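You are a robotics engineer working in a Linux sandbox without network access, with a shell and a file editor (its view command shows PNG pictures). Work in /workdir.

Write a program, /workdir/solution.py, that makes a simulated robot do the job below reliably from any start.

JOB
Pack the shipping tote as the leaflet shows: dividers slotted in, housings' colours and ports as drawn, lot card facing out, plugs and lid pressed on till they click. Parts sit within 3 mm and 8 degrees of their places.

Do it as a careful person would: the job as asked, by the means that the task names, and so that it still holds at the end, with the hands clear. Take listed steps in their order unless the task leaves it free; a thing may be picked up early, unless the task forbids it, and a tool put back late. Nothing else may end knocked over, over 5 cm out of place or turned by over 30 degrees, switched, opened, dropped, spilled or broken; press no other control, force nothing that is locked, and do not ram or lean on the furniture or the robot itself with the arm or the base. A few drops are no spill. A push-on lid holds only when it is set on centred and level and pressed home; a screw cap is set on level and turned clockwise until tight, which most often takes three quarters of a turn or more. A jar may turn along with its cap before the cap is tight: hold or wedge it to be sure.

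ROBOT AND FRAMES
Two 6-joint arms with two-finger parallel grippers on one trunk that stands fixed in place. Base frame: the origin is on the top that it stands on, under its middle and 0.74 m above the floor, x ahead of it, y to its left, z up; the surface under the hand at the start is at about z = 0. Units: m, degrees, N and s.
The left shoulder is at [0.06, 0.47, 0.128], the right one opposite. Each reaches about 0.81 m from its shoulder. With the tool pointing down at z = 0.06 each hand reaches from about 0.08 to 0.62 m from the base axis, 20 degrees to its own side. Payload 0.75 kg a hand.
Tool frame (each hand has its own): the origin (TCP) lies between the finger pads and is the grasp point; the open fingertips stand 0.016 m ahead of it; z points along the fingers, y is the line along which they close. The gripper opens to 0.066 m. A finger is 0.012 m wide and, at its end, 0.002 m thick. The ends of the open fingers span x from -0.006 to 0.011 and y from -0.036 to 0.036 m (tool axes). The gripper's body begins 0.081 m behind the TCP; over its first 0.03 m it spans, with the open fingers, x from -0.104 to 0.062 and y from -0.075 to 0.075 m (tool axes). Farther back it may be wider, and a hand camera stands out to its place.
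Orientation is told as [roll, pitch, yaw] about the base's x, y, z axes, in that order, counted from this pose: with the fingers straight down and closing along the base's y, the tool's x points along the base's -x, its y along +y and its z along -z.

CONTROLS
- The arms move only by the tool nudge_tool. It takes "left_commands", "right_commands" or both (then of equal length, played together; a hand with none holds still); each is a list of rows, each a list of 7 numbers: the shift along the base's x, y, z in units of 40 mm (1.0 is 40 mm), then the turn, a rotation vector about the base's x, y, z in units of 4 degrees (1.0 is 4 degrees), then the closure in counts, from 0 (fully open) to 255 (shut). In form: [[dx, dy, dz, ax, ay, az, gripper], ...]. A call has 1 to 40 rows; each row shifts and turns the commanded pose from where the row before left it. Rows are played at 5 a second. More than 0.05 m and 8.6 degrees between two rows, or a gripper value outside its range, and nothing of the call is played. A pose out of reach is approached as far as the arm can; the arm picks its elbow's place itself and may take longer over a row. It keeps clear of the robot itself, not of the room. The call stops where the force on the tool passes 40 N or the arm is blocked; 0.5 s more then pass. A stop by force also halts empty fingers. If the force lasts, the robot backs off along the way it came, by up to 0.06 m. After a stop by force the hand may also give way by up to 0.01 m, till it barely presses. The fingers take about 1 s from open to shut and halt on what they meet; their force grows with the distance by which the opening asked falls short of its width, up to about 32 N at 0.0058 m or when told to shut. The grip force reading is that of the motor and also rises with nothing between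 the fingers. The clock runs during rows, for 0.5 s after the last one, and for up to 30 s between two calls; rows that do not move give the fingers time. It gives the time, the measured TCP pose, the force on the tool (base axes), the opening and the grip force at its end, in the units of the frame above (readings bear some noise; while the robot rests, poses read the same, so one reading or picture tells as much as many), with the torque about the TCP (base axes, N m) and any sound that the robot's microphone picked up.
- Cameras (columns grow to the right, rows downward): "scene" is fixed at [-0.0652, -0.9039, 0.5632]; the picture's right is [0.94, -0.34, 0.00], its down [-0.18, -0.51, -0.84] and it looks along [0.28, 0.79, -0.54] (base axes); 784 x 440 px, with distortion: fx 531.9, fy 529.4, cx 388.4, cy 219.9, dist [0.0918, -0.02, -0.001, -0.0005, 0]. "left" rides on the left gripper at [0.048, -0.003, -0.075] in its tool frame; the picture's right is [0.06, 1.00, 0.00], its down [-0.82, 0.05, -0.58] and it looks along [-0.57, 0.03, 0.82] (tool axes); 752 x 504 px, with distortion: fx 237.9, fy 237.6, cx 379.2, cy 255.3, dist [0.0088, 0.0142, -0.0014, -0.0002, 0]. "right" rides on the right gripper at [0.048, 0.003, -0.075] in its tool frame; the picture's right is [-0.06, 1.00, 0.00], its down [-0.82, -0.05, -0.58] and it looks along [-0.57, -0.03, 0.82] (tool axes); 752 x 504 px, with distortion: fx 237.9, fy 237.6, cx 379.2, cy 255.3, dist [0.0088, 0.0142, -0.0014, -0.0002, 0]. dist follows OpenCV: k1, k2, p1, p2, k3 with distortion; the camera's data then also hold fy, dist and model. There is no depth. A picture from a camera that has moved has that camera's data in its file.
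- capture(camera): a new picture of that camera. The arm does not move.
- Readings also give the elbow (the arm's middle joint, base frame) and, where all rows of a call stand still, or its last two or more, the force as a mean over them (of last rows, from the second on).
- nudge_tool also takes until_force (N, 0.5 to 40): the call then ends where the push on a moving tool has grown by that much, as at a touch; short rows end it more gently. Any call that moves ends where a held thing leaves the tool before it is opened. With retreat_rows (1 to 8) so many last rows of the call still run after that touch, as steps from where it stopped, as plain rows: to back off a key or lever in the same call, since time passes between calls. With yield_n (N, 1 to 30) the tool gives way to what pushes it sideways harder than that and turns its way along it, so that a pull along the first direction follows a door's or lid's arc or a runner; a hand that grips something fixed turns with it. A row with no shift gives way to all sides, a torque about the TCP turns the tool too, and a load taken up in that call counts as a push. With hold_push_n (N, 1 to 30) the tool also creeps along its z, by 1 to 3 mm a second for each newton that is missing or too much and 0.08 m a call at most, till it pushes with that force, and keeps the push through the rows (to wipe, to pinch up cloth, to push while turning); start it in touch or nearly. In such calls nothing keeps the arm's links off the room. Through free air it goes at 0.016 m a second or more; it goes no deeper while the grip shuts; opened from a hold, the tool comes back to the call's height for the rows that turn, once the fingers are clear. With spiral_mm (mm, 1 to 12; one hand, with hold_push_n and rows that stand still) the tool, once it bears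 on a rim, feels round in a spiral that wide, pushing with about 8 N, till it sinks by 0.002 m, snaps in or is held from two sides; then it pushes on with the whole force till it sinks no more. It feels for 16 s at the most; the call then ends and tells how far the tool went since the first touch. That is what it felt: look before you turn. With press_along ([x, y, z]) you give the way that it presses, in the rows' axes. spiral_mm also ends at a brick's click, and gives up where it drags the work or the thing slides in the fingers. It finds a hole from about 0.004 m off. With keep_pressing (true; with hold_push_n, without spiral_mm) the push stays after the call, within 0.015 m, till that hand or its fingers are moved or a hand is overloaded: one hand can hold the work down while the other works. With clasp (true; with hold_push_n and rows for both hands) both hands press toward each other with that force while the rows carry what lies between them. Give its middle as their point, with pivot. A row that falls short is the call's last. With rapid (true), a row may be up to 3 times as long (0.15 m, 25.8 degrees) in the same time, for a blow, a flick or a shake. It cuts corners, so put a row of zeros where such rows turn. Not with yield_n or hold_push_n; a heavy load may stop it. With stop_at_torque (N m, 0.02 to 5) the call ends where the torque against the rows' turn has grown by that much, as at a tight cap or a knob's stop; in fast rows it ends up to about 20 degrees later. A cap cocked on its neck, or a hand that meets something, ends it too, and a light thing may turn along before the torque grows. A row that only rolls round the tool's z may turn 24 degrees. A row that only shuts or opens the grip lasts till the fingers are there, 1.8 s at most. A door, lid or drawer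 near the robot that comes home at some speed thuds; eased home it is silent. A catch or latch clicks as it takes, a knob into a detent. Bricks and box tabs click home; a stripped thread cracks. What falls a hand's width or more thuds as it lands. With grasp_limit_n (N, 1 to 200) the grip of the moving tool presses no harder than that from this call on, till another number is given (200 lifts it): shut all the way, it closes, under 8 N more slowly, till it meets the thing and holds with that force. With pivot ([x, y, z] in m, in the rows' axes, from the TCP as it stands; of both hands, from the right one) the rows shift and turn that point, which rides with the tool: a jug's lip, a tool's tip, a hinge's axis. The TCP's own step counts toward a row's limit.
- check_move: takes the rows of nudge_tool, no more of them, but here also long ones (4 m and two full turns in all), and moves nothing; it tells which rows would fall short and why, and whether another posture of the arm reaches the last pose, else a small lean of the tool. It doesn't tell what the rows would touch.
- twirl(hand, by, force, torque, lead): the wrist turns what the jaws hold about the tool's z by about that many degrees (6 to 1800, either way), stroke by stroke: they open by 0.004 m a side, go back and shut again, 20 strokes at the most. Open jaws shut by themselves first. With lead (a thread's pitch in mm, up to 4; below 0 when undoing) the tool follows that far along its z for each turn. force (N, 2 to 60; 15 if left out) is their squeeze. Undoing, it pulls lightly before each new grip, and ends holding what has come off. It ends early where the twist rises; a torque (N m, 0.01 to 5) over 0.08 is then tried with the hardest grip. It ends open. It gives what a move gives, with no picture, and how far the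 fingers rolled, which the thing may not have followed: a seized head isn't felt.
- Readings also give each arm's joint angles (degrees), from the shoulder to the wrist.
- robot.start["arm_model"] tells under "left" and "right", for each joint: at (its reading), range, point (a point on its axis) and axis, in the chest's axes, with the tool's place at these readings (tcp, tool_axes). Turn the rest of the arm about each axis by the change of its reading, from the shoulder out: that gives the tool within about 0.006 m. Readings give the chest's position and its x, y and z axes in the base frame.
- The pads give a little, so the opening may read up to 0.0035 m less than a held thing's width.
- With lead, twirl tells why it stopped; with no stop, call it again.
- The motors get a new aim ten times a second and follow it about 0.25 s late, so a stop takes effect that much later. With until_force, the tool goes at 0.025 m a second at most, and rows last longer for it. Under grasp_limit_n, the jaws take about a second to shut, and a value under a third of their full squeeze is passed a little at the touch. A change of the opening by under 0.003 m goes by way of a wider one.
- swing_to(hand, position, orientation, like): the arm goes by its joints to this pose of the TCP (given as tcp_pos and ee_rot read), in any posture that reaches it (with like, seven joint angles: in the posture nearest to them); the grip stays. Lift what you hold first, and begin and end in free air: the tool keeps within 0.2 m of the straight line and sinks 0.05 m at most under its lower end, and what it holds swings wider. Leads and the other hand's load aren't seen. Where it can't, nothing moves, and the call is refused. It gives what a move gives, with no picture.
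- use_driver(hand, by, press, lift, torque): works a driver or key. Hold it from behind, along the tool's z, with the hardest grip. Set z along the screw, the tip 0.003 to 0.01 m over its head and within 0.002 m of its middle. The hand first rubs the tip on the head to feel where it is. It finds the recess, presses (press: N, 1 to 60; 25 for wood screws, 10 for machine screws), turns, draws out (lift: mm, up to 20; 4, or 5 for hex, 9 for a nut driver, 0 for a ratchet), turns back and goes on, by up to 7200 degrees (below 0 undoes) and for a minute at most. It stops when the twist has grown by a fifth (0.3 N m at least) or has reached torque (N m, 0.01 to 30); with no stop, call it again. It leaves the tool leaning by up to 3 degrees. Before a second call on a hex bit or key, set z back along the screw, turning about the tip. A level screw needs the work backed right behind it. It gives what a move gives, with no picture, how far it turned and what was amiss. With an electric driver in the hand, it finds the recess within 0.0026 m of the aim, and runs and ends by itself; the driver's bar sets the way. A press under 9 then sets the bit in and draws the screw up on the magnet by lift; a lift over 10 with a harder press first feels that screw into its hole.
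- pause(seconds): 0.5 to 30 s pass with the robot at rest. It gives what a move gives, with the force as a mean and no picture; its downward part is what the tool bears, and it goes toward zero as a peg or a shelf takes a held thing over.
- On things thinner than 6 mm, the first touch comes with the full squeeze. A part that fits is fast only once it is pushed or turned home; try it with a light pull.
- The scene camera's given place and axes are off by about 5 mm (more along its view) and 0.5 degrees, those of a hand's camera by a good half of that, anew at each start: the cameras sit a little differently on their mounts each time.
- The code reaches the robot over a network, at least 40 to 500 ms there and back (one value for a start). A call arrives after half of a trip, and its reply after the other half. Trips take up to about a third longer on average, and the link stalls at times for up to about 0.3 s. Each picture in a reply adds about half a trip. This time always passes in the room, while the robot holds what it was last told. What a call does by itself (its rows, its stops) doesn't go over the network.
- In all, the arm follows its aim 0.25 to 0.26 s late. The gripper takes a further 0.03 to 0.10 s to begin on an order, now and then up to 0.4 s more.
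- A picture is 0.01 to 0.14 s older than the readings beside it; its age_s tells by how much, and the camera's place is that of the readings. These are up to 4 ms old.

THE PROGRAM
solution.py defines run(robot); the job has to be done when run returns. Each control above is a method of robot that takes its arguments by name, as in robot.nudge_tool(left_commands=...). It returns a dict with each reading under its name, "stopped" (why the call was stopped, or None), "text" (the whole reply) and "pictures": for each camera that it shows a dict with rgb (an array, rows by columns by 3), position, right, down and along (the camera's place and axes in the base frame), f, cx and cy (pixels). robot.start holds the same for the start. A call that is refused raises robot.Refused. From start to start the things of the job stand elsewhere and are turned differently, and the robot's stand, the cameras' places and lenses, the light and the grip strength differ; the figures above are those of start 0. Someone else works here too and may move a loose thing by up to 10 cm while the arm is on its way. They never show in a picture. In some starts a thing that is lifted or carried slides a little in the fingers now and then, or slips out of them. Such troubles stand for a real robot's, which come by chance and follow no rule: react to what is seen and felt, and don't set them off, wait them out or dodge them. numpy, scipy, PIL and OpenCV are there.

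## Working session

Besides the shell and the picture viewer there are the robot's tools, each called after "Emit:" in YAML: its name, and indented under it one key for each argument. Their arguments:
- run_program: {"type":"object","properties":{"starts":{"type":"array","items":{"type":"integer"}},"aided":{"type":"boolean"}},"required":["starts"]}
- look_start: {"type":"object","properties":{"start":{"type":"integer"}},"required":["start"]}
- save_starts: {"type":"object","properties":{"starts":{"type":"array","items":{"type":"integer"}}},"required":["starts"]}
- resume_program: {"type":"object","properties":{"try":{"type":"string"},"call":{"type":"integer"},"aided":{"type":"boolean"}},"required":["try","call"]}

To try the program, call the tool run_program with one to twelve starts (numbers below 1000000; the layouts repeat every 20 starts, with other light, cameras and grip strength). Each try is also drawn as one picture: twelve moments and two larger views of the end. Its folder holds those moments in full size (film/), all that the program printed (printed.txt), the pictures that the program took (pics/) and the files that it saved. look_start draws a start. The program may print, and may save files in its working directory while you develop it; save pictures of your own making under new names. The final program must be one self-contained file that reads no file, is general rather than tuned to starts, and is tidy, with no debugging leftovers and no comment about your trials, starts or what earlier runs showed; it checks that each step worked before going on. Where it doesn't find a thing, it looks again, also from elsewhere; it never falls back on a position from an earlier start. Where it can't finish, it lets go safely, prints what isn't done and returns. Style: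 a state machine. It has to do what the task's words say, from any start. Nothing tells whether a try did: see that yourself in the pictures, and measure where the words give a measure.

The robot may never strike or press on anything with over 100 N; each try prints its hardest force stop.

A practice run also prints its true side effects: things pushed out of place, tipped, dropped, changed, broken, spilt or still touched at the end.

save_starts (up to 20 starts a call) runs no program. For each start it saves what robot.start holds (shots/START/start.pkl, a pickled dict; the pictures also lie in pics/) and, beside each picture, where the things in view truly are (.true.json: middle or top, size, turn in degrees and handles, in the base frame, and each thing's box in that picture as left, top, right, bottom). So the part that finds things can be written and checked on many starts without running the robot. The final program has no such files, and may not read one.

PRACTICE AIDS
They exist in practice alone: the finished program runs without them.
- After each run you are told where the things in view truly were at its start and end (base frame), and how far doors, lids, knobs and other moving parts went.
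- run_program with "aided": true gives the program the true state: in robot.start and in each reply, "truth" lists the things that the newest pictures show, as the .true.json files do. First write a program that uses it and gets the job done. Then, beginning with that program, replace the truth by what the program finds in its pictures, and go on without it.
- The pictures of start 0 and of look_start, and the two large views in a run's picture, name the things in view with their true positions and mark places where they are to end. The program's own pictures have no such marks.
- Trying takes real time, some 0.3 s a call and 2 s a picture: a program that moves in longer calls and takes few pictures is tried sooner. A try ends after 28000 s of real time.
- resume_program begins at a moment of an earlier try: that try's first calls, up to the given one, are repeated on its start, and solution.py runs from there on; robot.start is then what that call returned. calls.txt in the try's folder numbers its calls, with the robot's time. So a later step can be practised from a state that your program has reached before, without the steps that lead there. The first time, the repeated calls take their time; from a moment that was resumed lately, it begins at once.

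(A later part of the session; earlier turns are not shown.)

```bash
kill -- -$(cat /tmp/bash_jobs.1000/504b00a5fe9c/pid); cd /workdir; cat dev/wrap.py; cat > dev/k12.py <<'E'
# k12 RUN:n,n ... : raw crops round the red/true thing nearest the picture's aim, no replay
import sys;sys.path.insert(0,'/workdir/dev')
from rp import *
ims=[];lab=[]
for arg in sys.argv[1:]:
    run,ns=arg.split(':');L=recs(run)
    for n in map(int,ns.split(',')):
        while L[n][0]!='capture': n-=1
        im=pic(run,n);ims.append(cv2.resize(im[20:260,256:496],None,fx=1.5,fy=1.5,interpolation=cv2.INTER_CUBIC));lab.append('%s:%d'%(run[-2:],n))
mont(ims,4,'/workdir/v/m.png',1,lab)
E
rm -f v/m.png; python3 dev/k12.py 031_start31:507,875,940 031_start33:546,579,640 031_start35:511,657,718 031_start32:398,626,630
```

```text
import pickle as _pk,time as _tm,sys as _sy,traceback as _tb,os as _os
np.set_printoptions(precision=1,suppress=True,linewidth=200)
U=np.array([1e3,1e3,1e3,57.3,57.3,57.3])
class Rec:
    def __init__(s,r):
        s.r=r;s.start=r.start;s.Refused=r.Refused;s.n=0;s.t=0;s.f=open('rec.pkl','wb');s.dump('start',{},r.start)
    def dump(s,m,k,r):
        r=dict(r);r['pictures']={c:{a:b for a,b in p.items() if a!='rgb'} for c,p in r.get('pictures',{}).items()};_pk.dump((m,k,r),s.f);s.f.flush()
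    def __getattr__(s,m):
        def f(**k):
            if s.n>G.get('cap',1050): raise RuntimeError('cap')
            r=getattr(s.r,m)(**k);s.n+=1;s.t=r.get('time_s',s.t);s.dump(m,k,r)
            x=[l for l in r['text'].split('\n') if not l.startswith(('left_','right_','time_s','chest','left joints','right joints','stops so far'))]
            if x and m!='capture': log('   TEXT',x)
            return r
        return f
G={}
def log(*a): print('%3d'%G['r'].n,*a,file=G['f'],flush=True)
def hook(cls,name,after=None,before=None):
    f=getattr(cls,name)
    def g(s,*a,**k):
        if before: before(s,*a,**k)
        r=f(s,*a,**k)
        if after: after(s,r,*a,**k)
        return r
    setattr(cls,name,g)
def _fit(s,r,e,g,*a,**k): G['fit']=(r,g);G['view']=s
hook(View,'fit',_fit)
def _learn(s,sl,m,d,f): G['inn']=(f,as_step(inverse(s.tote)@f.pose)*U)
hook(Calibration,'learn',None,_learn)
hook(Scene,'track_tote',lambda s,r,arm,*a,**k:log('  tote',arm.name,*(('%.2f %d'%(G['inn'][0].share,G['inn'][0].count),G['inn'][1]) if r else ('FAIL %.2f %d'%(G['fit'][0].share,G['fit'][0].count),))))
def desc(t): return '%s(%d,%d,%d y%d%s)'%(t.shape.name[:4],*(t.middle*1e3),heading(t.pose)/DEG,'' if t.upright else ' FALLEN')
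def run(robot):
    rp=type(robot).__name__=='Replay';G['r']=robot if rp else Rec(robot);G['f']=robot.out if rp else open('log.txt','w');t=_tm.process_time()
    try: main(G['r'])
    except Exception as e:
        if rp: raise
        log(_tb.format_exc(limit=-3));print('CRASH',repr(e))
    log('cpu %.0f'%(_tm.process_time()-t))
```

View /workdir/v/m.png

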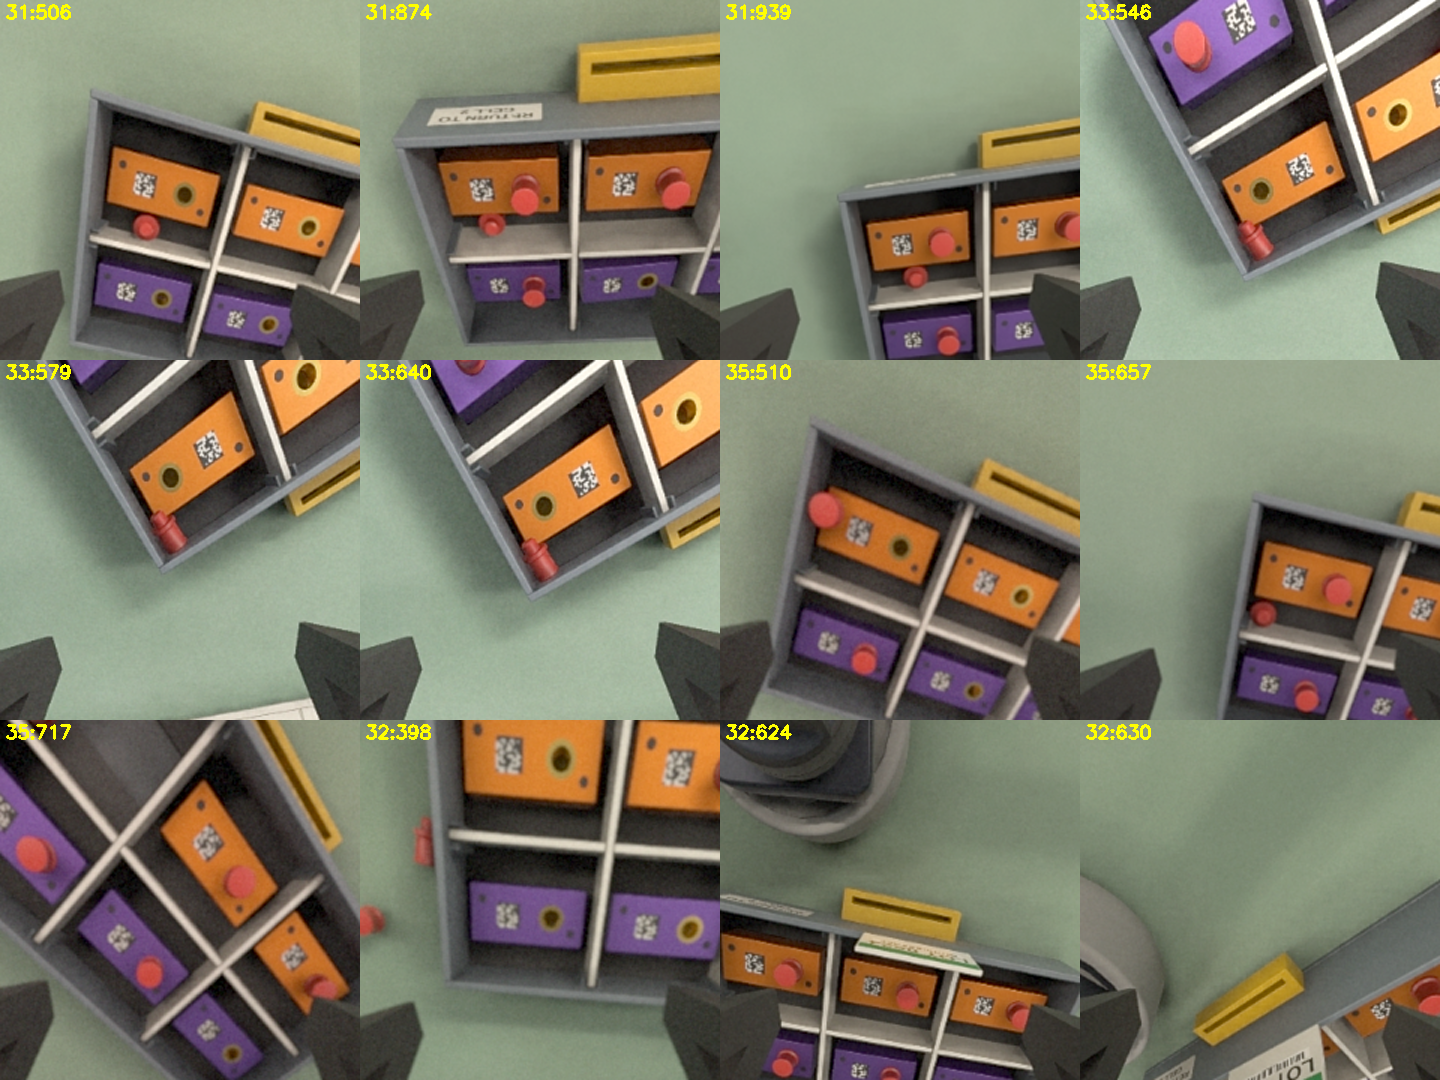

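```bash
cd /workdir; cat > dev/slips.py <<'E'
import sys,os;sys.path.insert(0,'/workdir/dev')
from rp import *
from collections import Counter
N=Counter();R=0
for d in sorted(glob.glob('/workdir/runs/0*')):
    run=d.split('/')[-1]
    if not int(sys.argv[1])<=int(run[:3])<=int(sys.argv[2]) or not os.path.exists(d+'/rec.pkl') or not os.path.exists(d+'/log.txt'): continue
    ls=open(d+'/log.txt').read().split('\n');L=None;R+=1;drop=-9
    for l in ls:
        w=l.split()
        if 'CHOOSE' in l: N[w[3][:4]]+=1;c=int(w[0])
        if 'NOTE drop' in l: drop=int(w[0])
        if 'slipped out' in l and 'PRINT' in l and int(w[0])-drop>2:
            L=L or recs(run);n=int(w[0]);m,k,r=L[n];a='left' if 'left_commands' in k else 'right'
            to=[t for x in L[:n] for t in x[2].get('truth',[]) if t['name']=='shipping tote'][-1];y=np.radians(to['yaw'])
            f=lambda r:np.r_[np.array([[np.cos(y),np.sin(y)],[-np.sin(y),np.cos(y)]])@(np.array(r[a+'_tcp_pos'])-to['centre'])[:2],r[a+'_tcp_pos'][2]]*1e3
            rows=np.array(k[a+'_commands'])
            print(run,n,'+%d'%(n-c),w[2],w[4],f(L[n-1][2]).round(),f(r).round(),'rows',len(rows),(r['stopped'] or '')[:18])
print(R,N)
E
python3 dev/slips.py 12 31
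```

```text
015_start2 319 +265 insert: long [-1. 13. 70.] [ 1. 13. 84.] rows 4 
015_start3 600 +544 recover: long [ 21. -36. 206.] [ 105. -451.  253.] rows 14 stopped in row 14 
016_start1 319 +12 insert: short [250. -52.  99.] [ 56. -39. 119.] rows 14 stopped in row 10 
016_start2 57 +7 pick: long [-314.   58.   38.] [-315.   59.   93.] rows 6 stopped in row 6 (
016_start2 144 +12 insert: short [-325.   23.   96.] [-111.   67.  108.] rows 15 stopped in row 10 Traceback (most recent call last):
  File "/workdir/dev/slips.py", line 18, in <module>
    print(run,n,'+%d'%(n-c),w[2],w[4],f(L[n-1][2]).round(),f(r).round(),'rows',len(rows),(r['stopped'] or '')[:18])
                                      ~^^^^^^^^^^^
  File "/workdir/dev/slips.py", line 16, in <lambda>
    f=lambda r:np.r_[np.array([[np.cos(y),np.sin(y)],[-np.sin(y),np.cos(y)]])@(np.array(r[a+'_tcp_pos'])-to['centre'])[:2],r[a+'_tcp_pos'][2]]*1e3
                                                                                        ~^^^^^^^^^^^^^^
KeyError: 'right_tcp_pos'
```

```bash
cd /workdir; python3 - <<'E'
from ed import *
sub('/workdir/dev/slips.py',"f(L[n-1][2])","f([x[2] for x in L[:n] if a+'_tcp_pos' in x[2]][-1])",",(r['stopped'] or '')[:18])",",(r['stopped'] or '')[15:17])")
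E
python3 dev/slips.py 17 31
```

```text
019_start1 227 +157 leave: long [-188.  427.  235.] [200. -26.  95.] rows 23 23
021_start10 316 +11 pick: orange [ 89. 150.  31.] [ 90. 151.  84.] rows 6 
021_start11 327 +42 recover: orange [  5. -17.  90.] [417. 104. 218.] rows 17 15
021_start12 881 +164 set_down: plug [-66. 217.  27.] [-68. 213.  16.] rows 7 1 
021_start15 198 +10 pick: purple [-144.  137.   29.] [-143.  137.   83.] rows 6 
021_start15 785 +13 insert: lid [-248.  346.   78.] [-343.  132.  215.] rows 21 10
021_start16 375 +16 recover: purple [74. 43. 95.] [-484. -180.  220.] rows 20 
023_start24 182 +13 insert: purple [-212.  -80.   82.] [-31.  -4. 139.] rows 11 9 
023_start24 204 +12 insert: purple [-245.  -26.   85.] [-242.  -26.   84.] rows 22 2 
023_start24 296 +14 set_down: purple [ 82. 221.  80.] [ 84. 210.  35.] rows 7 
023_start37 302 +10 pick: orange [ 127. -216.   39.] [ 129. -215.  100.] rows 6 
023_start37 325 +14 set_down: orange [  98. -148.   87.] [-179. -160.  216.] rows 15 11
023_start37 466 +8 set_down: orange [-160. -198.   93.] [-162. -204.   88.] rows 32 32
024_start30 468 +12 insert: plug [354. -34.  84.] [161.  57. 109.] rows 15 9 
024_start36 593 +10 insert: lid [ 404. -285.   79.] [366. -34. 213.] rows 23 12
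024_start37 258 +9 pick: orange [296. 156.  26.] [296. 158.  80.] rows 6 
024_start37 306 +12 insert: orange [325.  36.  87.] [242.  46. 131.] rows 30 10
025_start36 260 +7 pick: orange [-280. -272.   30.] [-279. -272.   85.] rows 6 6 
025_start41 134 +11 insert: short [235. -57.  96.] [ 90. -35. 120.] rows 15 9 
025_start42 643 +11 pick: lot [  23. -232.   41.] [  25. -233.   95.] rows 6 
026_start36 219 +51 insert: lot [369. -14. 205.] [152. -87. 143.] rows 17 13
026_start36 300 +12 hand_over: lot [239.  -6.  78.] [156. -69. 138.] rows 27 9 
026_start42 68 +14 insert: long [-311.   61.   98.] [  5.   9. 103.] rows 11 
027_start36 72 +10 pick: long [346.  -6.  35.] [349.  -9.  91.] rows 6 
027_start36 208 +14 insert: lot [301.  76. 115.] [238.  57. 150.] rows 33 11
029_start45 81 +8 pick: long [170. -25.  51.] [170. -25. 107.] rows 6 6 
030_start45 239 +23 insert: short [-44. 104. 102.] [-46.   3.  90.] rows 10 10
030_start46 81 +11 pick: long [-186.  -43.   17.] [-185.  -43.   71.] rows 6 
031_start30 830 +12 hand_over: lot [-183.  -67.   70.] [173. -28.  98.] rows 15 15
031_start31 608 +9 pick: plug [130. 143.  21.] [130. 144.  73.] rows 6 
80 Counter({'plug': 339, 'purp': 184, 'oran': 176, 'shor': 167, 'lot': 148, 'long': 98, 'lid(': 38})
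```

```bash
cd /workdir; grep -h cpu runs/031*/log.txt runs/025*/log.txt | tr '\n' ' '; ./lg 031_start31 340 392 | grep -v tote; python3 dev/tr.py 031_start31 355 365 valve | cut -c1-400; ./lg 031_start35 667 680; ./calls 031_start35 668 678 shipping;  ./lg 031_start32 402 416 190| grep -v tote; ./calls 031_start32 403 416 shipping
```

```text
945 cpu 74 1299 cpu 2021 936 cpu 66 764 cpu 90 873 cpu 477 565 cpu 32 582 cpu 30 591 cpu 34 631 cpu 37 646 cpu 37 776 cpu 52 606 cpu 33 600 cpu 31 340 at [-0.6 0.5 5.4 0.2 -0.2 0. ] F [-0.7 0. -0.1] w27.2 
341 at [-0.5 0.6 1.4 0.1 -0.4 0. ] F [-0.2 -0.5 -0.7] w27.2 
342 at [-0.3 0.6 0. 0.2 -0.4 -0. ] F [-0.4 -0.9 5.3] w27.2 
343 at [ 0.1 0.2 0.2 0.1 -0.6 0. ] F [ 0.6 0.4 -0.2] w27.2 
343 SEAT True {'feel': False}
347 packed 1.00 79 [-0.2 0.6 0.3 -0.3 -0.3 0. ] 
347 CHECK True 1
349 remember oran(293,-109,13 y32 FALLEN) unsure
349 remember plug(202,-339,12 y80) 
349 remember plug(214,-304,12 y79) 
349 remember plug(323,-449,12 y103) 
349 remember plug(435,-81,11 y0) 
349 remember plug(481,-233,12 y151) 
353 remember oran(294,-110,12 y32 FALLEN) 
353 CHOOSE t=568 oran(294,-110,12 y32 FALLEN) [-76. -33.] right cost 11.2 lean 50 RELAY 
355 measure right 0.57 51 [ 0.5 0.8 -1.6 0.2 -0. 0.1] 
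357 measure right 0.50 61 [-0.1 0.7 0.3 0.2 -0.2 0.1] FAIL
363 remember oran(294,-109,13 y33 FALLEN) 
363 EXAMINE [ 294.1 -109.2 13.2] oran(294,-109,13 y33 FALLEN)
363 CHOOSE t=585 oran(294,-109,13 y33 FALLEN) [-76. -33.] right cost 11.2 lean 50 RELAY 
365 remember oran(293,-109,13 y32 FALLEN) unsure
365 remember plug(44,-91,12 y171) 
365 measure right 0.00 0 [0. 0. 0. 0. 0. 0.] FAIL
371 remember oran(294,-109,13 y33 FALLEN) 
371 EXAMINE [ 294.4 -109.1 13.9] oran(294,-109,13 y33 FALLEN)
371 CHOOSE t=601 oran(294,-109,13 y33 FALLEN) [-76. -33.] right cost 11.3 lean 50 RELAY 
373 remember oran(294,-108,11 y32 FALLEN) unsure
373 remember plug(45,-91,12 y171) 
373 measure right 0.00 0 [ 0. 0. 0. -0. -0. -0.] FAIL
379 remember oran(294,-109,13 y-146 FALLEN) 
379 EXAMINE [ 294.3 -109.1 13.9] oran(294,-109,13 y-146 FALLEN)
379 CHOOSE t=616 oran(294,-109,13 y-146 FALLEN) [-76. -33.] right cost 11.3 lean 35 RELAY 
381 measure right 0.64 104 [ 1. -0.5 -0.4 -0.3 0.3 -0.1] 
383 measure right 0.21 12 [ -0.8 4.5 -3.9 -0.1 -10.8 -0.1] FAIL
389 remember oran(294,-109,13 y32 FALLEN) 
389 EXAMINE [ 293.4 -109.3 14.3] oran(294,-109,13 y32 FALLEN)
389 CHOOSE t=639 oran(294,-109,13 y32 FALLEN) [-76. -33.] right cost 11.3 lean 50 RELAY 
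391 remember oran(294,-109,13 y32 FALLEN) unsure
391 remember plug(44,-91,12 y171) 
391 measure right 0.00 0 [0. 0. 0. 0. 0. 0.] FAIL
355 valve [354  55  18] y-100 t5 z[ 4 31] | valve [340 -19  15] y-100 t0 z[ 4 26] | valve [366 132  15] y-99 t0 z[ 4 26] | valve [276  -8  15] y-100 t0 z[ 4 26] | valve [ 291 -112   14] y-147 t90 z[ 0 28] | valve [289  68  15] y-100 t0 z[ 4 26]
667 tote right 1.00 219 [-0.2 0.1 -0.3 -0.1 0. -0. ]
667 remember plug(263,-34,19 y93 FALLEN) 
667 EXAMINE [262.8 -34.2 18.8] plug(263,-34,19 y93 FALLEN)
667 NOTE noplan
667 CHOOSE t=1039 plug(263,-34,19 y93 FALLEN) [-89. 33.] left cost 23.6 lean 45 RELAY 
670 measure left 0.79 53 [-2.1 -0. -1.5 1.9 3. -0.1] 
672 measure left 0.85 34 [ 0.1 1. -2.2 1.1 -3.4 -0.1] 
675 grip 4.8
680 tote right FAIL 0.09 28
668 r 15 301,-432,207 w66.0 g0 F1 287,63,25 y-105 t0 
669 l 16 271,-22,68 w66.0 g0 F1 287,63,25 y-105 t0 
671 l 4 275,-25,60 w18.4 g0 F12 287,63,25 y-105 t0 
673 l 6 278,-27,48 w19.4 g0 F25 288,56,25 y-105 t0 
674 l 1 277,-29,49 w19.4 g0 F-1 288,54,25 y-106 t0 
675 l 2 271,-33,51 w4.8 g23 F-0 322,28,25 y-134 t0 
676 l 2 271,-33,51 w19.7 g0 F0 322,28,25 y-134 t0 
677 l 6 268,-42,112 w19.7 g0 F-2 322,28,25 y-134 t0 
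678 l 16 291,432,214 w66.0 g0 F1 322,28,25 y-134 t0 
402 remember plug(144,-97,7 y-100 FALLEN) 
402 EXAMINE [182.9 -32. 90.4] plug(144,-97,7 y-100 FALLEN)
402 CHOOSE t=607 plug(144,-97,7 y-100 FALLEN) [-89. 33.] right cost 4.2 lean 25 RELAY 
404 measure right 0.86 56 [-1.6 0.6 -1.6 1.3 0.3 -0.4] 
406 measure right 0.80 71 [ 2.2 7.5 0. 1.4 -1. 0.1] 
407 TEXT ['stopped in row 4 (right hand): the force on the tool passed its limit at 46 N (the readings are from after the stop); the commanded pose is now the measured one']
407 PRINT pick: the right arm was stopped: stopped in row 4 (right hand): the force on the tool passed its limit at 46 N (the readings are from after the stop); the commanded pose is now the
411 CHOOSE t=631 plug(141,-103,6 y-96 FALLEN) [-89. 33.] right cost 14.3 lean 10 RELAY 
414 measure right 0.97 64 [-0. -0.1 0.6 1.5 0.3 0.1] 
415 TEXT ['stopped in row 4 (right hand): the force on the tool passed its limit at 44 N (the readings are from after the stop); the commanded pose is now the measured one']
415 PRINT pick: the right arm was stopped: stopped in row 4 (right hand): the force on the tool passed its limit at 44 N (the readings are from after the stop); the commanded pose is now the
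403 r 35 150,-102,70 w65.6 g0 F2 151,35,25 y-98 t0 
405 r 4 149,-96,48 w19.7 g0 F23 150,27,25 y-98 t0 
407 r 7 151,-95,48 w20.1 g2 F2 150,29,25 y-98 t0 row 4 (right hand): the force on the tool passed its limit at 46 N (the readings are from
408 r 6 150,-96,101 w19.7 g0 F-2 150,28,25 y-98 t0 
409 r 25 300,-433,201 w65.6 g0 F-0 150,28,25 y-98 t0 
410 l 15 167,27,266 w66.0 g0 F-2 150,28,25 y-98 t0 
412 l 15 303,437,208 w66.0 g0 F1 150,28,25 y-98 t0 
413 r 25 143,-106,67 w65.6 g0 F1 150,28,25 y-98 t0 
415 r 4 146,-95,62 w19.0 g0 F5 151,33,25 y-98 t0 row 4 (right hand): the force on the tool passed its limit at 44 N (the readings are from
416 r 6 146,-96,118 w19.4 g0 F-1 151,33,25 y-98 t0 
```

```bash
cd /workdir; sed -n '60,269p' src/50_arm.py
```

```text
        return self.calibration.tool(self.name, self.q)

    @property
    def solids(self):
        tool = self.tool
        return [(tool, solid) for solid in HAND_SOLIDS + finger_solids(self.opening)]

    @property
    def slack(self):
        return np.clip((self.aim + self.SAG - self.q) / self.PLAY, -1, 1)

    @property
    def lost_load(self):
        return bool(self.held) and (self.opening < 0.45 * self.held.width or self.squeeze < 2)

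    @property
    def moment(self):
        """How hard the tool pushes down, as a torque at the shoulder."""
        return self.force[2] * length(self.tool[:2, 3] - self.shoulder[:2])

    @property
    def touches(self):
        return self.moment > self.FRICTION

    @property
    def burdened(self):
        return self.moment < -1.3 * self.FRICTION

    def posture(self, pose):
        return self.calibration.posture(self.name, pose)

    def nearest(self, pose, margin=0.0):
        """The posture for a pose, with the tool leaning where the arm is too short for it."""
        axis = unit(np.cross(pose[:3, 2], pose[:3, 3] - self.shoulder))
        for angle in np.arange(40) * DEG:
            q = self.posture(turned_about(pose, pose[:3, 3], axis * angle))
            if q[2] > self.LOW[2] + margin:
                break
        return np.clip(q, self.LOW, self.HIGH)

    def mishaps_near(self, q):
        return sum(abs(q - posture).max() < 10 * DEG for posture in self.mishaps)

    def allows(self, q):
        return bool((q > self.LOW).all() and (q < self.HIGH).all()) and self.mishaps_near(q) < 2

    def _play(self, aims, **options):
        """Takes the command through these postures; tells why it stopped, if it did."""
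        closure = float(np.clip(255 * (1 - self.asked_opening / WIDEST), 0, 255))
        rows = []
        for aim in aims:
            step = difference(forward(self.shoulder, aim), forward(self.shoulder, self.aim))
            count = int(max(length(step[:3]) / 0.049, length(step[3:]) / (8.5 * DEG))) + 1
            rows += [np.r_[step[:3] / 0.04 / count, step[3:] / (4 * DEG) / count,
                           closure].tolist()] * count
            self.aim = aim
        for first in range(0, len(rows), 40):
            commands = {f"{self.name}_commands": rows[first:first + 40]}
            try:
                reply = self.robot.nudge_tool(**commands, **options)
            except self.robot.Refused as refusal:
                self.aim = self.q - self.SAG
                raise Trouble(f"the {self.name} arm refused a move: {refusal}") from refusal
            self._read(reply)
            stopped = reply["stopped"] or "out of reach" in reply["text"] and "it fell short"
            if stopped:
                self.aim = self.q - self.SAG
            if self.lost_load:
                raise Trouble(f"the {self.held.shape.name} slipped out of the fingers")
            if stopped:
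                return stopped
        return None

    def _paced(self, postures, speed):
        """A posture for each row along a way, slower at its ends."""
        way = np.vstack([self.q] + [np.linspace(a, b, 5)[1:]
                                    for a, b in zip([self.q] + postures, postures)])
        poses = [forward(self.shoulder, q) for q in way]
        steps = np.array([difference(b, a) for a, b in zip(poses, poses[1:])])
        rows = np.maximum(length(steps[:, :3]) * 5 / speed, length(steps[:, 3:]) / (7.5 * DEG))
        done = np.r_[0, np.cumsum(rows + 1e-9)]
        shares = np.cumsum([0.4] + [1] * int(done[-1] + 0.2) + [0.4])
        return np.array([np.interp(shares / shares[-1] * done[-1], done, joint)
                         for joint in way.T]).T

    def follow(self, postures, speed=0.2, relaxed=False):
        """Moves freely through postures, given as the joints are to read."""
        slack = np.where(relaxed, 0, self.slack)
        start, last, aims = self.q, self.q, []
        for q in self._paced(list(postures), speed):
            slack = np.clip(slack + (q - last) / (0.04 * DEG), -1, 1)
            aims.append(q - self.SAG + slack * self.PLAY)
            last = q
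        stopped = self._play(aims + aims[-1:])
        if stopped:
            self.mishaps.append(last)
            raise Trouble(f"the {self.name} arm was stopped: {stopped}")
        stuck = (self.q - start) * slack < 0.04 * DEG
        self.aim = self.q - self.SAG + np.where(stuck, self.slack, slack) * self.PLAY

    def line(self, start, goal):
        """Postures along the straight way between two poses."""
        step = difference(goal, start)
        shares = np.linspace(0, 1, int(length(step[:3]) / 0.02) + 2)[1:]
        return [self.nearest(shift(*step[:3] * s) @ turned_about(start, start[:3, 3], step[3:] * s))
                for s in shares]

    def move(self, goal, speed=0.1):
        self.follow(self.line(self.tool, goal), speed)

    def miss(self, goal, point):
        """How far a point of the tool has yet to go, and the tool to turn."""
        return difference(goal @ shift(*point), self.tool @ shift(*point))

    def _nudged(self, goal, point, height):
        """A posture that brings a point of the tool to its goal, if need be by a slight lean.

        The heavy joints move in jerks, so they stay as they are while the wrist can
        make up for them and the point is within that height of its goal.
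        """
        miss = self.miss(goal, point)
        wrist = self.miss(goal, (0, 0, -HAND))
        out = unit(self.tool[:2, 3] - self.shoulder[:2])
        stretch = abs(wrist[:2] @ out) > 3 * MM
        swing = abs(wrist[:2] @ (-out[1], out[0])) > 3 * MM
        free = np.array([swing, stretch or abs(miss[2]) > height, stretch, True, True, True])
        weights = np.array([1, 1, free[1], 0.01, 0.01, 0.2])
        rates = jacobian(self.shoulder, backward(self.shoulder, self.tool), point)[:, free]
        q = self.q.copy()
        step = 0.75 * np.linalg.lstsq(weights[:, None] * rates, weights * miss, rcond=None)[0]
        q[free] += step / max(abs(step).max() / (8 * DEG), 1)
        return np.clip(np.where(abs(q - self.q) > 0.035 * DEG, q, self.q), self.LOW, self.HIGH)

    def settle(self, goal, point=(0, 0, 0), across=0.8 * MM, height=1.5 * MM, twist=DEG, tries=6):
        """Works a point of the tool to its goal, within these tolerances, or to a touch."""
        for _ in range(tries):
            miss = self.miss(goal, point)
            if length(miss[:3]) > 0.04:
                raise Trouble(f"the {self.name} hand is far from where it should be")
            if self.touches and miss[2] < 0:
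                return
            if (length(miss[:2]) < across and abs(miss[2]) < height and abs(miss[5]) < twist
                    and length(miss[3:5]) < 1.5 * DEG):
                return
            self.follow([self._nudged(goal, point, height)], 0.025)

    def grip(self, opening):
        self.asked_opening = opening
        self._play([self.aim] * 2)

    def dipped(self, q, depth):
        """The posture that is so much lower by the shoulder joint alone."""
        return q - np.eye(6)[1] * depth / jacobian(self.shoulder, q)[2, 1]

    def undipped(self, goal, depth):
        """The pose from which a dip of this depth leads to a goal."""
        return self.calibration.tool(self.name, self.dipped(self.posture(goal), -depth))

    def dip(self, depth):
        """Goes down a little by one joint, so that the others' friction has no say."""
        self.follow([self.dipped(self.q, depth)], 0.02, relaxed=np.arange(6) != 1)

    def touch_down(self, depth):
        """Dips by up to this depth, and stays in light touch with what it meets."""
        floor = self.tool[2, 3] - depth
        for _ in range(6):
            if not self.touches and self.tool[2, 3] > floor + 0.5 * MM:
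                self.dip(min(self.tool[2, 3] - floor, 2 * MM))
        if self.touches:
            self.ease(self.force[2] - 2)

    def roll_to(self, angle):
        """Turns the last joint alone to a reading."""
        for _ in range(2):
            if abs(self.q[5] - angle) > 0.4 * DEG:
                self.follow([np.r_[self.q[:5], angle]])

    def push(self, newtons, point, depth):
        """Bears straight down with a point of the tool, on what may give way by a depth."""
        torques = -newtons * jacobian(self.shoulder, backward(self.shoulder, self.tool), point)[2]
        lead = torques / self.STIFFNESS + np.sign(torques) * self.PLAY * np.eye(6)[1]
        pushing = self.dipped(self.q, depth) - self.SAG + lead
        self._play([*np.linspace(self.aim, pushing, 7)[1:], pushing])
        self._play(np.linspace(self.aim, self.q - self.SAG, 4)[1:])

    def bear(self, newtons, depth, **options):
        """Creeps down, for long enough to go so deep, until the tool pushes with this force."""
        rows = 6 + int(max(depth, 0) / 0.0024)
        self._play([self.aim] * rows, hold_push_n=newtons, press_along=[0, 0, -1], **options)
        self.aim = self.q - self.SAG

    def press(self, newtons, depth, **options):
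        self.bear(newtons, depth, **options)
        self.ease(max(self.force[2] - 2, 0))

    def wipe(self, step, newtons):
        """Goes level by a step, in short rows, while it pushes down with this force."""
        goal = self.tool[:3, 3] + step
        for _ in range(2):
            rest, start = (goal - self.tool[:3, 3]) * (1, 1, 0), forward(self.shoulder, self.aim)
            shares = np.r_[0, 0, np.linspace(0, 1, int(length(rest) / 0.004) + 2)]
            self._play([backward(self.shoulder, shift(*rest * share) @ start) for share in shares],
                       hold_push_n=newtons, press_along=[0, 0, -1])

    def ease(self, newtons):
        """Takes back the lead of the command that a push has left."""
        rest = self.aim
        self.aim = rest - newtons * jacobian(self.shoulder, self.q)[2] / self.STIFFNESS
        self._play([rest])
```

```bash
cd /workdir; cat > dev/k13.py <<'E'
# k13 RUN:n,n : zooms of Handler.measure fits
import sys;sys.path.insert(0,'/workdir/dev')
from rp import *
ims=[];lab=[]
for arg in sys.argv[1:]:
    run,ns=arg.split(':');ns=[int(x) for x in ns.split(',')]
    m=loadrun(run);m.KEEP=lambda k:False;f=m.resting_match
    def h(v,t,c,screens):
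        r=f(v,t,c,screens)
        if v.n in ns:
            x=m.Thing(t.shape,r.pose);x.screens=screens;ims.append(zoom(m,v,[x],300,25));lab.append('%d %.2f %.2f %d c%s'%(v.n,r.share,r.weakest,r.count,(lambda c:c and '%.2f'%c)(m.contrast(v,x))))
        return r
    m.resting_match=h;replay(m,run,max(ns),since=min(ns))
mont(ims,4,'/workdir/v/m.png',1,lab)
E
cat >> dev/x4.py <<'E'
import io as _io
_OBJ=list(PARTS)+[TOTE,LEAFLET,WALL]+list(chain(*STEPS))
class _Pk(_pk.Pickler):
    def persistent_id(s,o):
        if o is G['r']: return -1
        if isinstance(o,(Shape,Place)): return next((i for i,x in enumerate(_OBJ) if x is o),None)
        if isinstance(o,type) and globals().get(o.__name__) is o and o.__module__==__name__: return o.__name__
class _Un(_pk.Unpickler):
    def persistent_load(s,i): return globals()[i] if isinstance(i,str) else G['r'] if i<0 else _OBJ[i]
def _snap(p):
    if type(G['r']).__name__=='Replay': return
    b=_io.BytesIO();_Pk(b).dump(p)
    with open('snap.pkl','ab') as f: _pk.dump((G['r'].n,b.getvalue()),f)
hook(Packer,'choose',None,_snap)
def main(robot):
    if G.get('snap'):
        p=G['p']=_Un(_io.BytesIO(G['snap'])).load();Packer.prepare=lambda s:State.CHOOSE
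    else: p=G['p']=Packer(robot)
    p.run()
E
python3 - <<'E'
from ed import *
sub('/workdir/dev/rp.py','''def replay(m,run,until=10**9,out=None):
    m.VIEWS.clear();r=Replay(run,out or io.StringIO(),until)
''','''def snaps(run):
    import os
    L=[];p=f'/workdir/runs/{run}/snap.pkl'
    if not os.path.exists(p): return L
    f=open(p,'rb')
    while True:
        try: L.append(pickle.load(f))
        except EOFError: return L
def replay(m,run,until=10**9,out=None,since=None):
    m.VIEWS.clear();r=Replay(run,out or io.StringIO(),until)
    S=[s for s in snaps(run) if s[0]<(since or 0)]
    if S: r.n,m.G['snap']=S[-1];r.k=sum(l[0]=='capture' for l in r.L[:r.n+1])
''','return m,replay(m,run,n)','return m,replay(m,run,n,since=min(keep or (n,)))')
E
rm -f v/m.png; time python3 dev/k13.py 031_start31:355,357,365,373,381,383,447,449
```

```text
real	0m39.410s
user	0m38.982s
sys	0m0.216s
```

View /workdir/v/m.png

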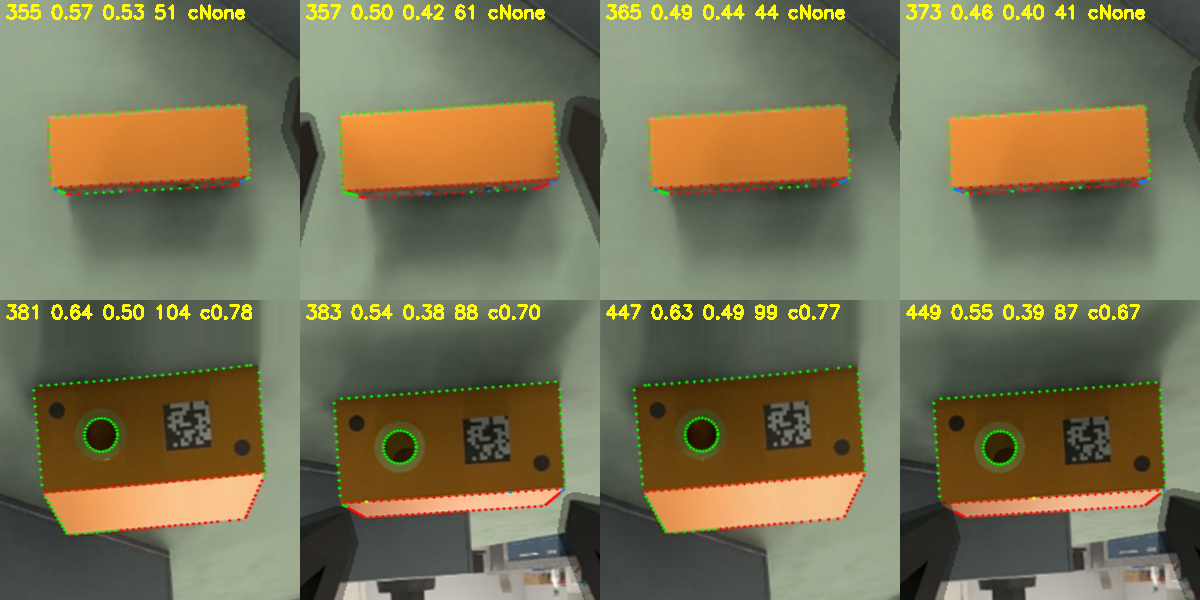

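```bash
cd /workdir; python3 - <<'E'
from ed import *
sub('20','''    may lie on the table, upright first. It is righted by quarter turns about its `axle`.
''','''    may lie on the table, upright first. It is righted by quarter turns about its `axle`.
    Nips are slight grips that only serve to get it out of a tight spot.
''','''    axle: tuple = None
''','''    axle: tuple = None
    nips: tuple = ()
''','''    return Shape("plug", RED,''','''    nips = [Grip(shift(z=19 * MM), 13.5 * MM, 1.5 * MM), Grip(shift(z=3 * MM), 8 * MM, 1.5 * MM),
            Grip(shift(z=10.5 * MM) @ turn_x(90 * DEG), 21 * MM, -MM)]
    return Shape("plug", RED,''','''turn_y(np.pi)), axle=(0, 1, 0))''','''turn_y(np.pi)), axle=(0, 1, 0), nips=nips)''')
sub('80','finger_room < -1.5 * MM','finger_room < -0.4 * MM',
'''for share in (0.3, 0.6, 1)])''','''for share in np.arange(1, 0, -2 * MM / far)])''',
'''        turn = frame(hold.arm.held.within(hold.arm.tool).pose[:3, :3])
''','''        turn = frame(hold.source[:3, :3])
''','''    def plan(self''','''    def fish_out(self, part):
        """A leg that takes a part by whatever can be got at, and lays it aside."""
        shape = part.shape
        any_way = replace(shape, grips=[*shape.grips, *shape.nips],
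                          twins=36 if shape is PLUG else shape.twins)
        legs = (self.put_aside(part, replace(leg, shape=shape))
                for leg in self.picks(Thing(any_way, part.pose), 5)[:8])
        return next(filter(None, legs), None)

    def plan(self''')
sub('88','''        if fit.good() and (shown is None or shown > (FAINT if part.shape.twins == 1 else -FAINT)):
''','''        marked = shown is None or shown > (FAINT if part.shape.twins == 1 else -FAINT)
        if marked and (fit.good() or fit.good(0.42, 36)):
''')
E
grep -n "def reach" -A28 src/88_handler.py | head -5; sed -n 1,58p src/50_arm.py
```

```text
131:    def reach(self, part, leg):
132-        """Takes the fingers down to a part; gives the view from above, or None if it is gone."""
133-        arm = leg.arm
134-        part.pose = leg.source
135-        self.hover(arm, part.levelled @ leg.grasp)

# ---------------------------------------------------------------------- arms

SHOULDERS = {"left": np.array([0.06, 0.47, 0.128]), "right": np.array([0.06, -0.47, 0.128])}
WIDEST = 0.066


class Trouble(Exception):
    """A move or a check went wrong, so the step has to be taken up anew."""


@dataclass(eq=False)
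class Load(Thing):
    """A part in the hand: its pose in tool axes, that pose's covariance and the opening."""
    doubt: np.ndarray = None
    width: float = 0.0


def camera_pose(picture):
    return frame(np.c_[picture["right"], picture["down"], picture["along"]], picture["position"])


class Arm:
    """Moves one arm by its joints and makes up for their friction.

    A joint stays put until its command is PLAY ahead of it; its slack, from -1 to 1,
    tells how much of that play is taken up, and on which side.
    """
    LOW = np.array([-170, -100, 26, -150, 8, -172]) * DEG
    HIGH = np.array([170, 68, 172, 150, 123, 172]) * DEG
    PLAY = np.array([0.15, 0.72, 0.27, 0.13, 0.15, 0.12]) * DEG
    STIFFNESS = np.array([43, 265, 227, 78, 37, 10])
    SAG = np.array([0, 0, 0.3, 0, 0, 0]) * DEG
    FRICTION = 1.7

    def __init__(self, robot, name, calibration):
        self.robot, self.name, self.calibration = robot, name, calibration
        self.shoulder = SHOULDERS[name]
        self.clicks = 0
        self.mishaps = []
        self._read(robot.start)
        self.aim = self.q - self.SAG
        self.asked_opening = WIDEST
        picture = robot.start["pictures"][name]
        self.given_mount = inverse(forward(self.shoulder, self.q)) @ camera_pose(picture)
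        self.mount = self.given_mount
        self.held = None

    def _read(self, reply):
        angles = Rotation.from_euler("xyz", reply[f"{self.name}_ee_rot"], degrees=True)
        pose = frame(angles.as_matrix(), reply[f"{self.name}_tcp_pos"]) @ DOWNWARD
        self.q = backward(self.shoulder, pose)
        self.opening = reply[f"{self.name}_width"]
        self.squeeze = reply[f"{self.name}_grip_force"]
        self.force = np.array(reply[f"{self.name}_wrist_force"])
        self.clicks += any(sound in reply.get("text", "") for sound in ("click", "snap"))

    @property
```

```bash
cd /workdir; python3 - <<'E'
from ed import *
sub('80','''        finger_room = clearance(fingers, near)
''','''        finger_room = room_for_fingers(pose, width, near)
''','''def cheapest(legs):''','''def room_for_fingers(pose, width, near):
    """How near the fingers come to anything; their very tips may touch."""
    return clearance(apply(raised(pose, 1.5 * MM), finger_points(width)), near)


def cheapest(legs):''','''            if leg and self.plan(part, self.picks(moved, 15, near), target):
''','''            if leg and any(pick.cost < AWKWARD for pick in self.picks(moved, 15, near)):
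''','def drag(self, part, target):','def drag(self, part):')
cut('88','    def opening(','    def take(','''    def room(self, pose, width, part=None):
        near = nearby(self.scene.obstacles(but=part), pose[:3, 3], 0.15)
        return room_for_fingers(pose, width, near)

    def opening(self, pose, width, part=None, least=3 * MM):
        """As wide as there is room for at a pose, up to 8 mm on either side of a part."""
        return min(width + 2 * np.clip(self.room(pose, width, part), least, 8 * MM), WIDEST)

''')
sub('88','''gives the view from above, or None if it is gone."""''','''gives the view from above, or None if they fail."""''',
'''        goal = part.levelled @ leg.grasp
        arm.settle(raised(goal, 0.02)''','''        goal = part.levelled @ leg.grasp
        if arm.force[2] > 10 or self.room(goal, width, part) < -0.4 * MM:
            arm.mishaps.append(arm.q)
            return None
        arm.settle(raised(goal, 0.02)''','''    def release(self, arm):''','''    def abandon(self, arm):
        """Lowers a part, wherever it is, until it rests on something, and lets go."""
        for _ in range(8):
            if not arm.touches:
                height = arm.held.within(arm.tool).corners[:, 2].min()
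                arm.bear(3, min(height, 0.07))
        self.release(arm)

    def release(self, arm):''')
sub('90','''                self.attempts += 1
                if state is State.LEAVE:
                    break
                state = State.RECOVER if self.attempts < self.PATIENCE else State.LEAVE
''','''                self.attempts += 1
                if state is not State.LEAVE and self.attempts < self.PATIENCE:
                    state = State.RECOVER
                else:
                    state = State.LEAVE if self.attempts < self.PATIENCE + 4 else State.DONE
''','''                options.append(((not self.scene.in_tote(part), *ease), part, picks, place))
''','''                in_the_way = self.scene.in_tote(part) and self.attempts < self.PATIENCE / 2
                options.append(((not in_the_way, *ease), part, picks, place))
''')
cut('90','        for _, self.part, picks, self.place in options:','    def onward(','''        first = [option for option in options if option[0][0] == options[0][0][0]]
        for _, self.part, picks, self.place in first:
            self.leg = self.planner.plan(self.part, picks, self.target)
            if self.leg:
                return State.PICK
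        _, self.part, _, self.place = options[0]
        self.leg = self.planner.fish_out(self.part) or self.planner.drag(self.part)
        if self.leg is None:
            return State.REVIEW
        return State.DRAG if self.leg.slides else State.PICK

    def drag(self):
        self.handler.drag(self.part, self.leg)
        return State.REVIEW

    def review(self):
        """Looks closely at a part that could not be taken, and at the tote if that is near."""
        for arm in self.scene.arms:
            self.planner.withdraw(arm)
        if self.scene.in_tote(self.part):
            self.scene.calibration.tote_touched()
            self.surveyor.find_tote()
        self.surveyor.examine_anew(self.part.shape, self.part.middle)
        return State.CHOOSE

''')
sub('90','''        self.planner.withdraw(self.leg.arm)
        if not self.part.upright:
            self.surveyor.examine_anew(self.part.shape, self.part.middle)
        return State.CHOOSE
''','''        self.planner.withdraw(self.leg.arm)
        plain = self.part.upright and not self.scene.in_tote(self.part)
        return State.CHOOSE if plain else State.REVIEW
''','''    DRAG = auto()
''','''    DRAG = auto()
    REVIEW = auto()
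''','''            leg = arm.held and self.planner.put_aside(self.part, self.hold())
            if leg:
                self.handler.set_down(leg)
            self.planner.withdraw(arm)
            self.planner.park(arm)
''','''            leg = arm.held and self.planner.put_aside(self.part, self.hold())
            if leg and self.attempts < self.PATIENCE + 2:
                self.handler.set_down(leg)
            elif arm.held:
                self.handler.abandon(arm)
            self.planner.withdraw(arm)
        for arm in self.scene.arms:
            self.planner.park(arm)
''')
sub('88','''            part.pose = leg.arm.tool @ inverse(leg.grasp)
            self.scene.calibration.tote_touched()
''','''            part.pose = leg.arm.tool @ inverse(leg.grasp)
''')
E
python3 build.py -; cat > dev/k10.py <<'E'
# k10 RUN:n,n : the examinations that ended at these calls (NEW=1: present source)
import sys,os;sys.path.insert(0,'/workdir/dev')
from rp import *
ims=[];lab=[]
for arg in sys.argv[1:]:
    run,ns=arg.split(':');L=recs(run)
    for n in map(int,ns.split(',')):
        m=loadrun(run,'NEW' in os.environ);m.KEEP=lambda k:False;po=m.posed;de=m.descended;D=[]
        def d(*a): D.append(de(*a));return D[-1]
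        def h(shape,sig,solids):
            r=po(shape,sig,solids)
            if m.G['r'].n==n:
                t=m.Thing(shape,D[-1][0][0]@m.shift(*-shape.body.middle));i=m.inverse(m.G['p'].scene.tote)
                T=[x for v,_ in sig for x in L[v.n][2].get('truth',[]) if shape.name.split()[-1] in x['name']]
                x=min(T,key=lambda x:np.linalg.norm(x['centre']-t.middle),default=None)
                print(arg,n,'miss %.2f'%D[-1][1],'in tote',(m.apply(i,t.middle)*1e3).round(1),'axis',(i@t.pose)[:3,2].round(2),x and ('true tilt %d off'%x['tilt'],((x['centre']-t.middle)*1e3).round(0).tolist()))
                s=3 if shape is m.PLUG else 1.5
                for v,px in sig:
                    im=show(m,v,[],s)
                    cv2.polylines(im,[cv2.convexHull(((px+.5)*s).astype(np.int32))],True,(255,255,0),1)
                    cv2.polylines(im,[cv2.convexHull(((v.project(t.corners)+.5)*s).astype(np.int32))],True,(0,255,0),1)
                    ims.append(cv2.getRectSubPix(im,(250,250),tuple((px.mean(0)*s).tolist())));lab.append(str(v.n))
            return r
        m.posed=h;m.descended=d;replay(m,run,n,since=n-3)
mont(ims,6,'/workdir/v/m.png',1,lab)
E
rm -f v/m.png; time python3 dev/k10.py 031_start32:630,638
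```

```text
031_start32:630,638 630 miss 1.00 in tote [-11.5 -67.7  69.1] axis [-0.   0.1  1. ] ('true tilt 0 off', [2.0, -1.0, 1.0])
031_start32:630,638 638 miss 1.04 in tote [-12.4 -68.4  66. ] axis [ 0. -0.  1.] ('true tilt 0 off', [3.0, -2.0, 4.0])
real	1m19.400s
user	1m18.884s
sys	0m0.272s
```

View /workdir/v/m.png

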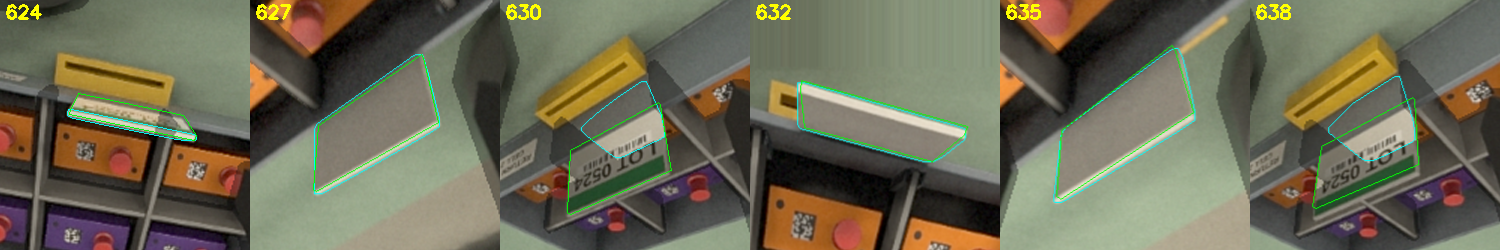

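```bash
cd /workdir; python3 - <<'E'
from ed import *
sub('60','''    return thing if miss < 0.9 and thing.corners[:, 2].min() < 0.07 else None
''','''    confirmed = any(match(view, thing, spread(1.5, 3), search=False).good(0.8, 25)
                    for view, _ in sightings)
    rests = thing.corners[:, 2].min() < 0.07
    return thing if rests and miss < (1.5 if confirmed else 0.9) else None
''')
E
cat > dev/c3.py <<'E'
WHICH=('plug',);SPAN=(0.65,1.0);G['cap']=1100
class _P:
    def __gt__(s,x): return sum(p.shape is PLUG for p in G['p'].scene.filled) in (1,3)
PROB=_P()
STEPS=STEPS[:5]
E
python3 build.py dev/wrap.py dev/x4.py dev/drop.py dev/c3.py
```

```text
(no output)
```

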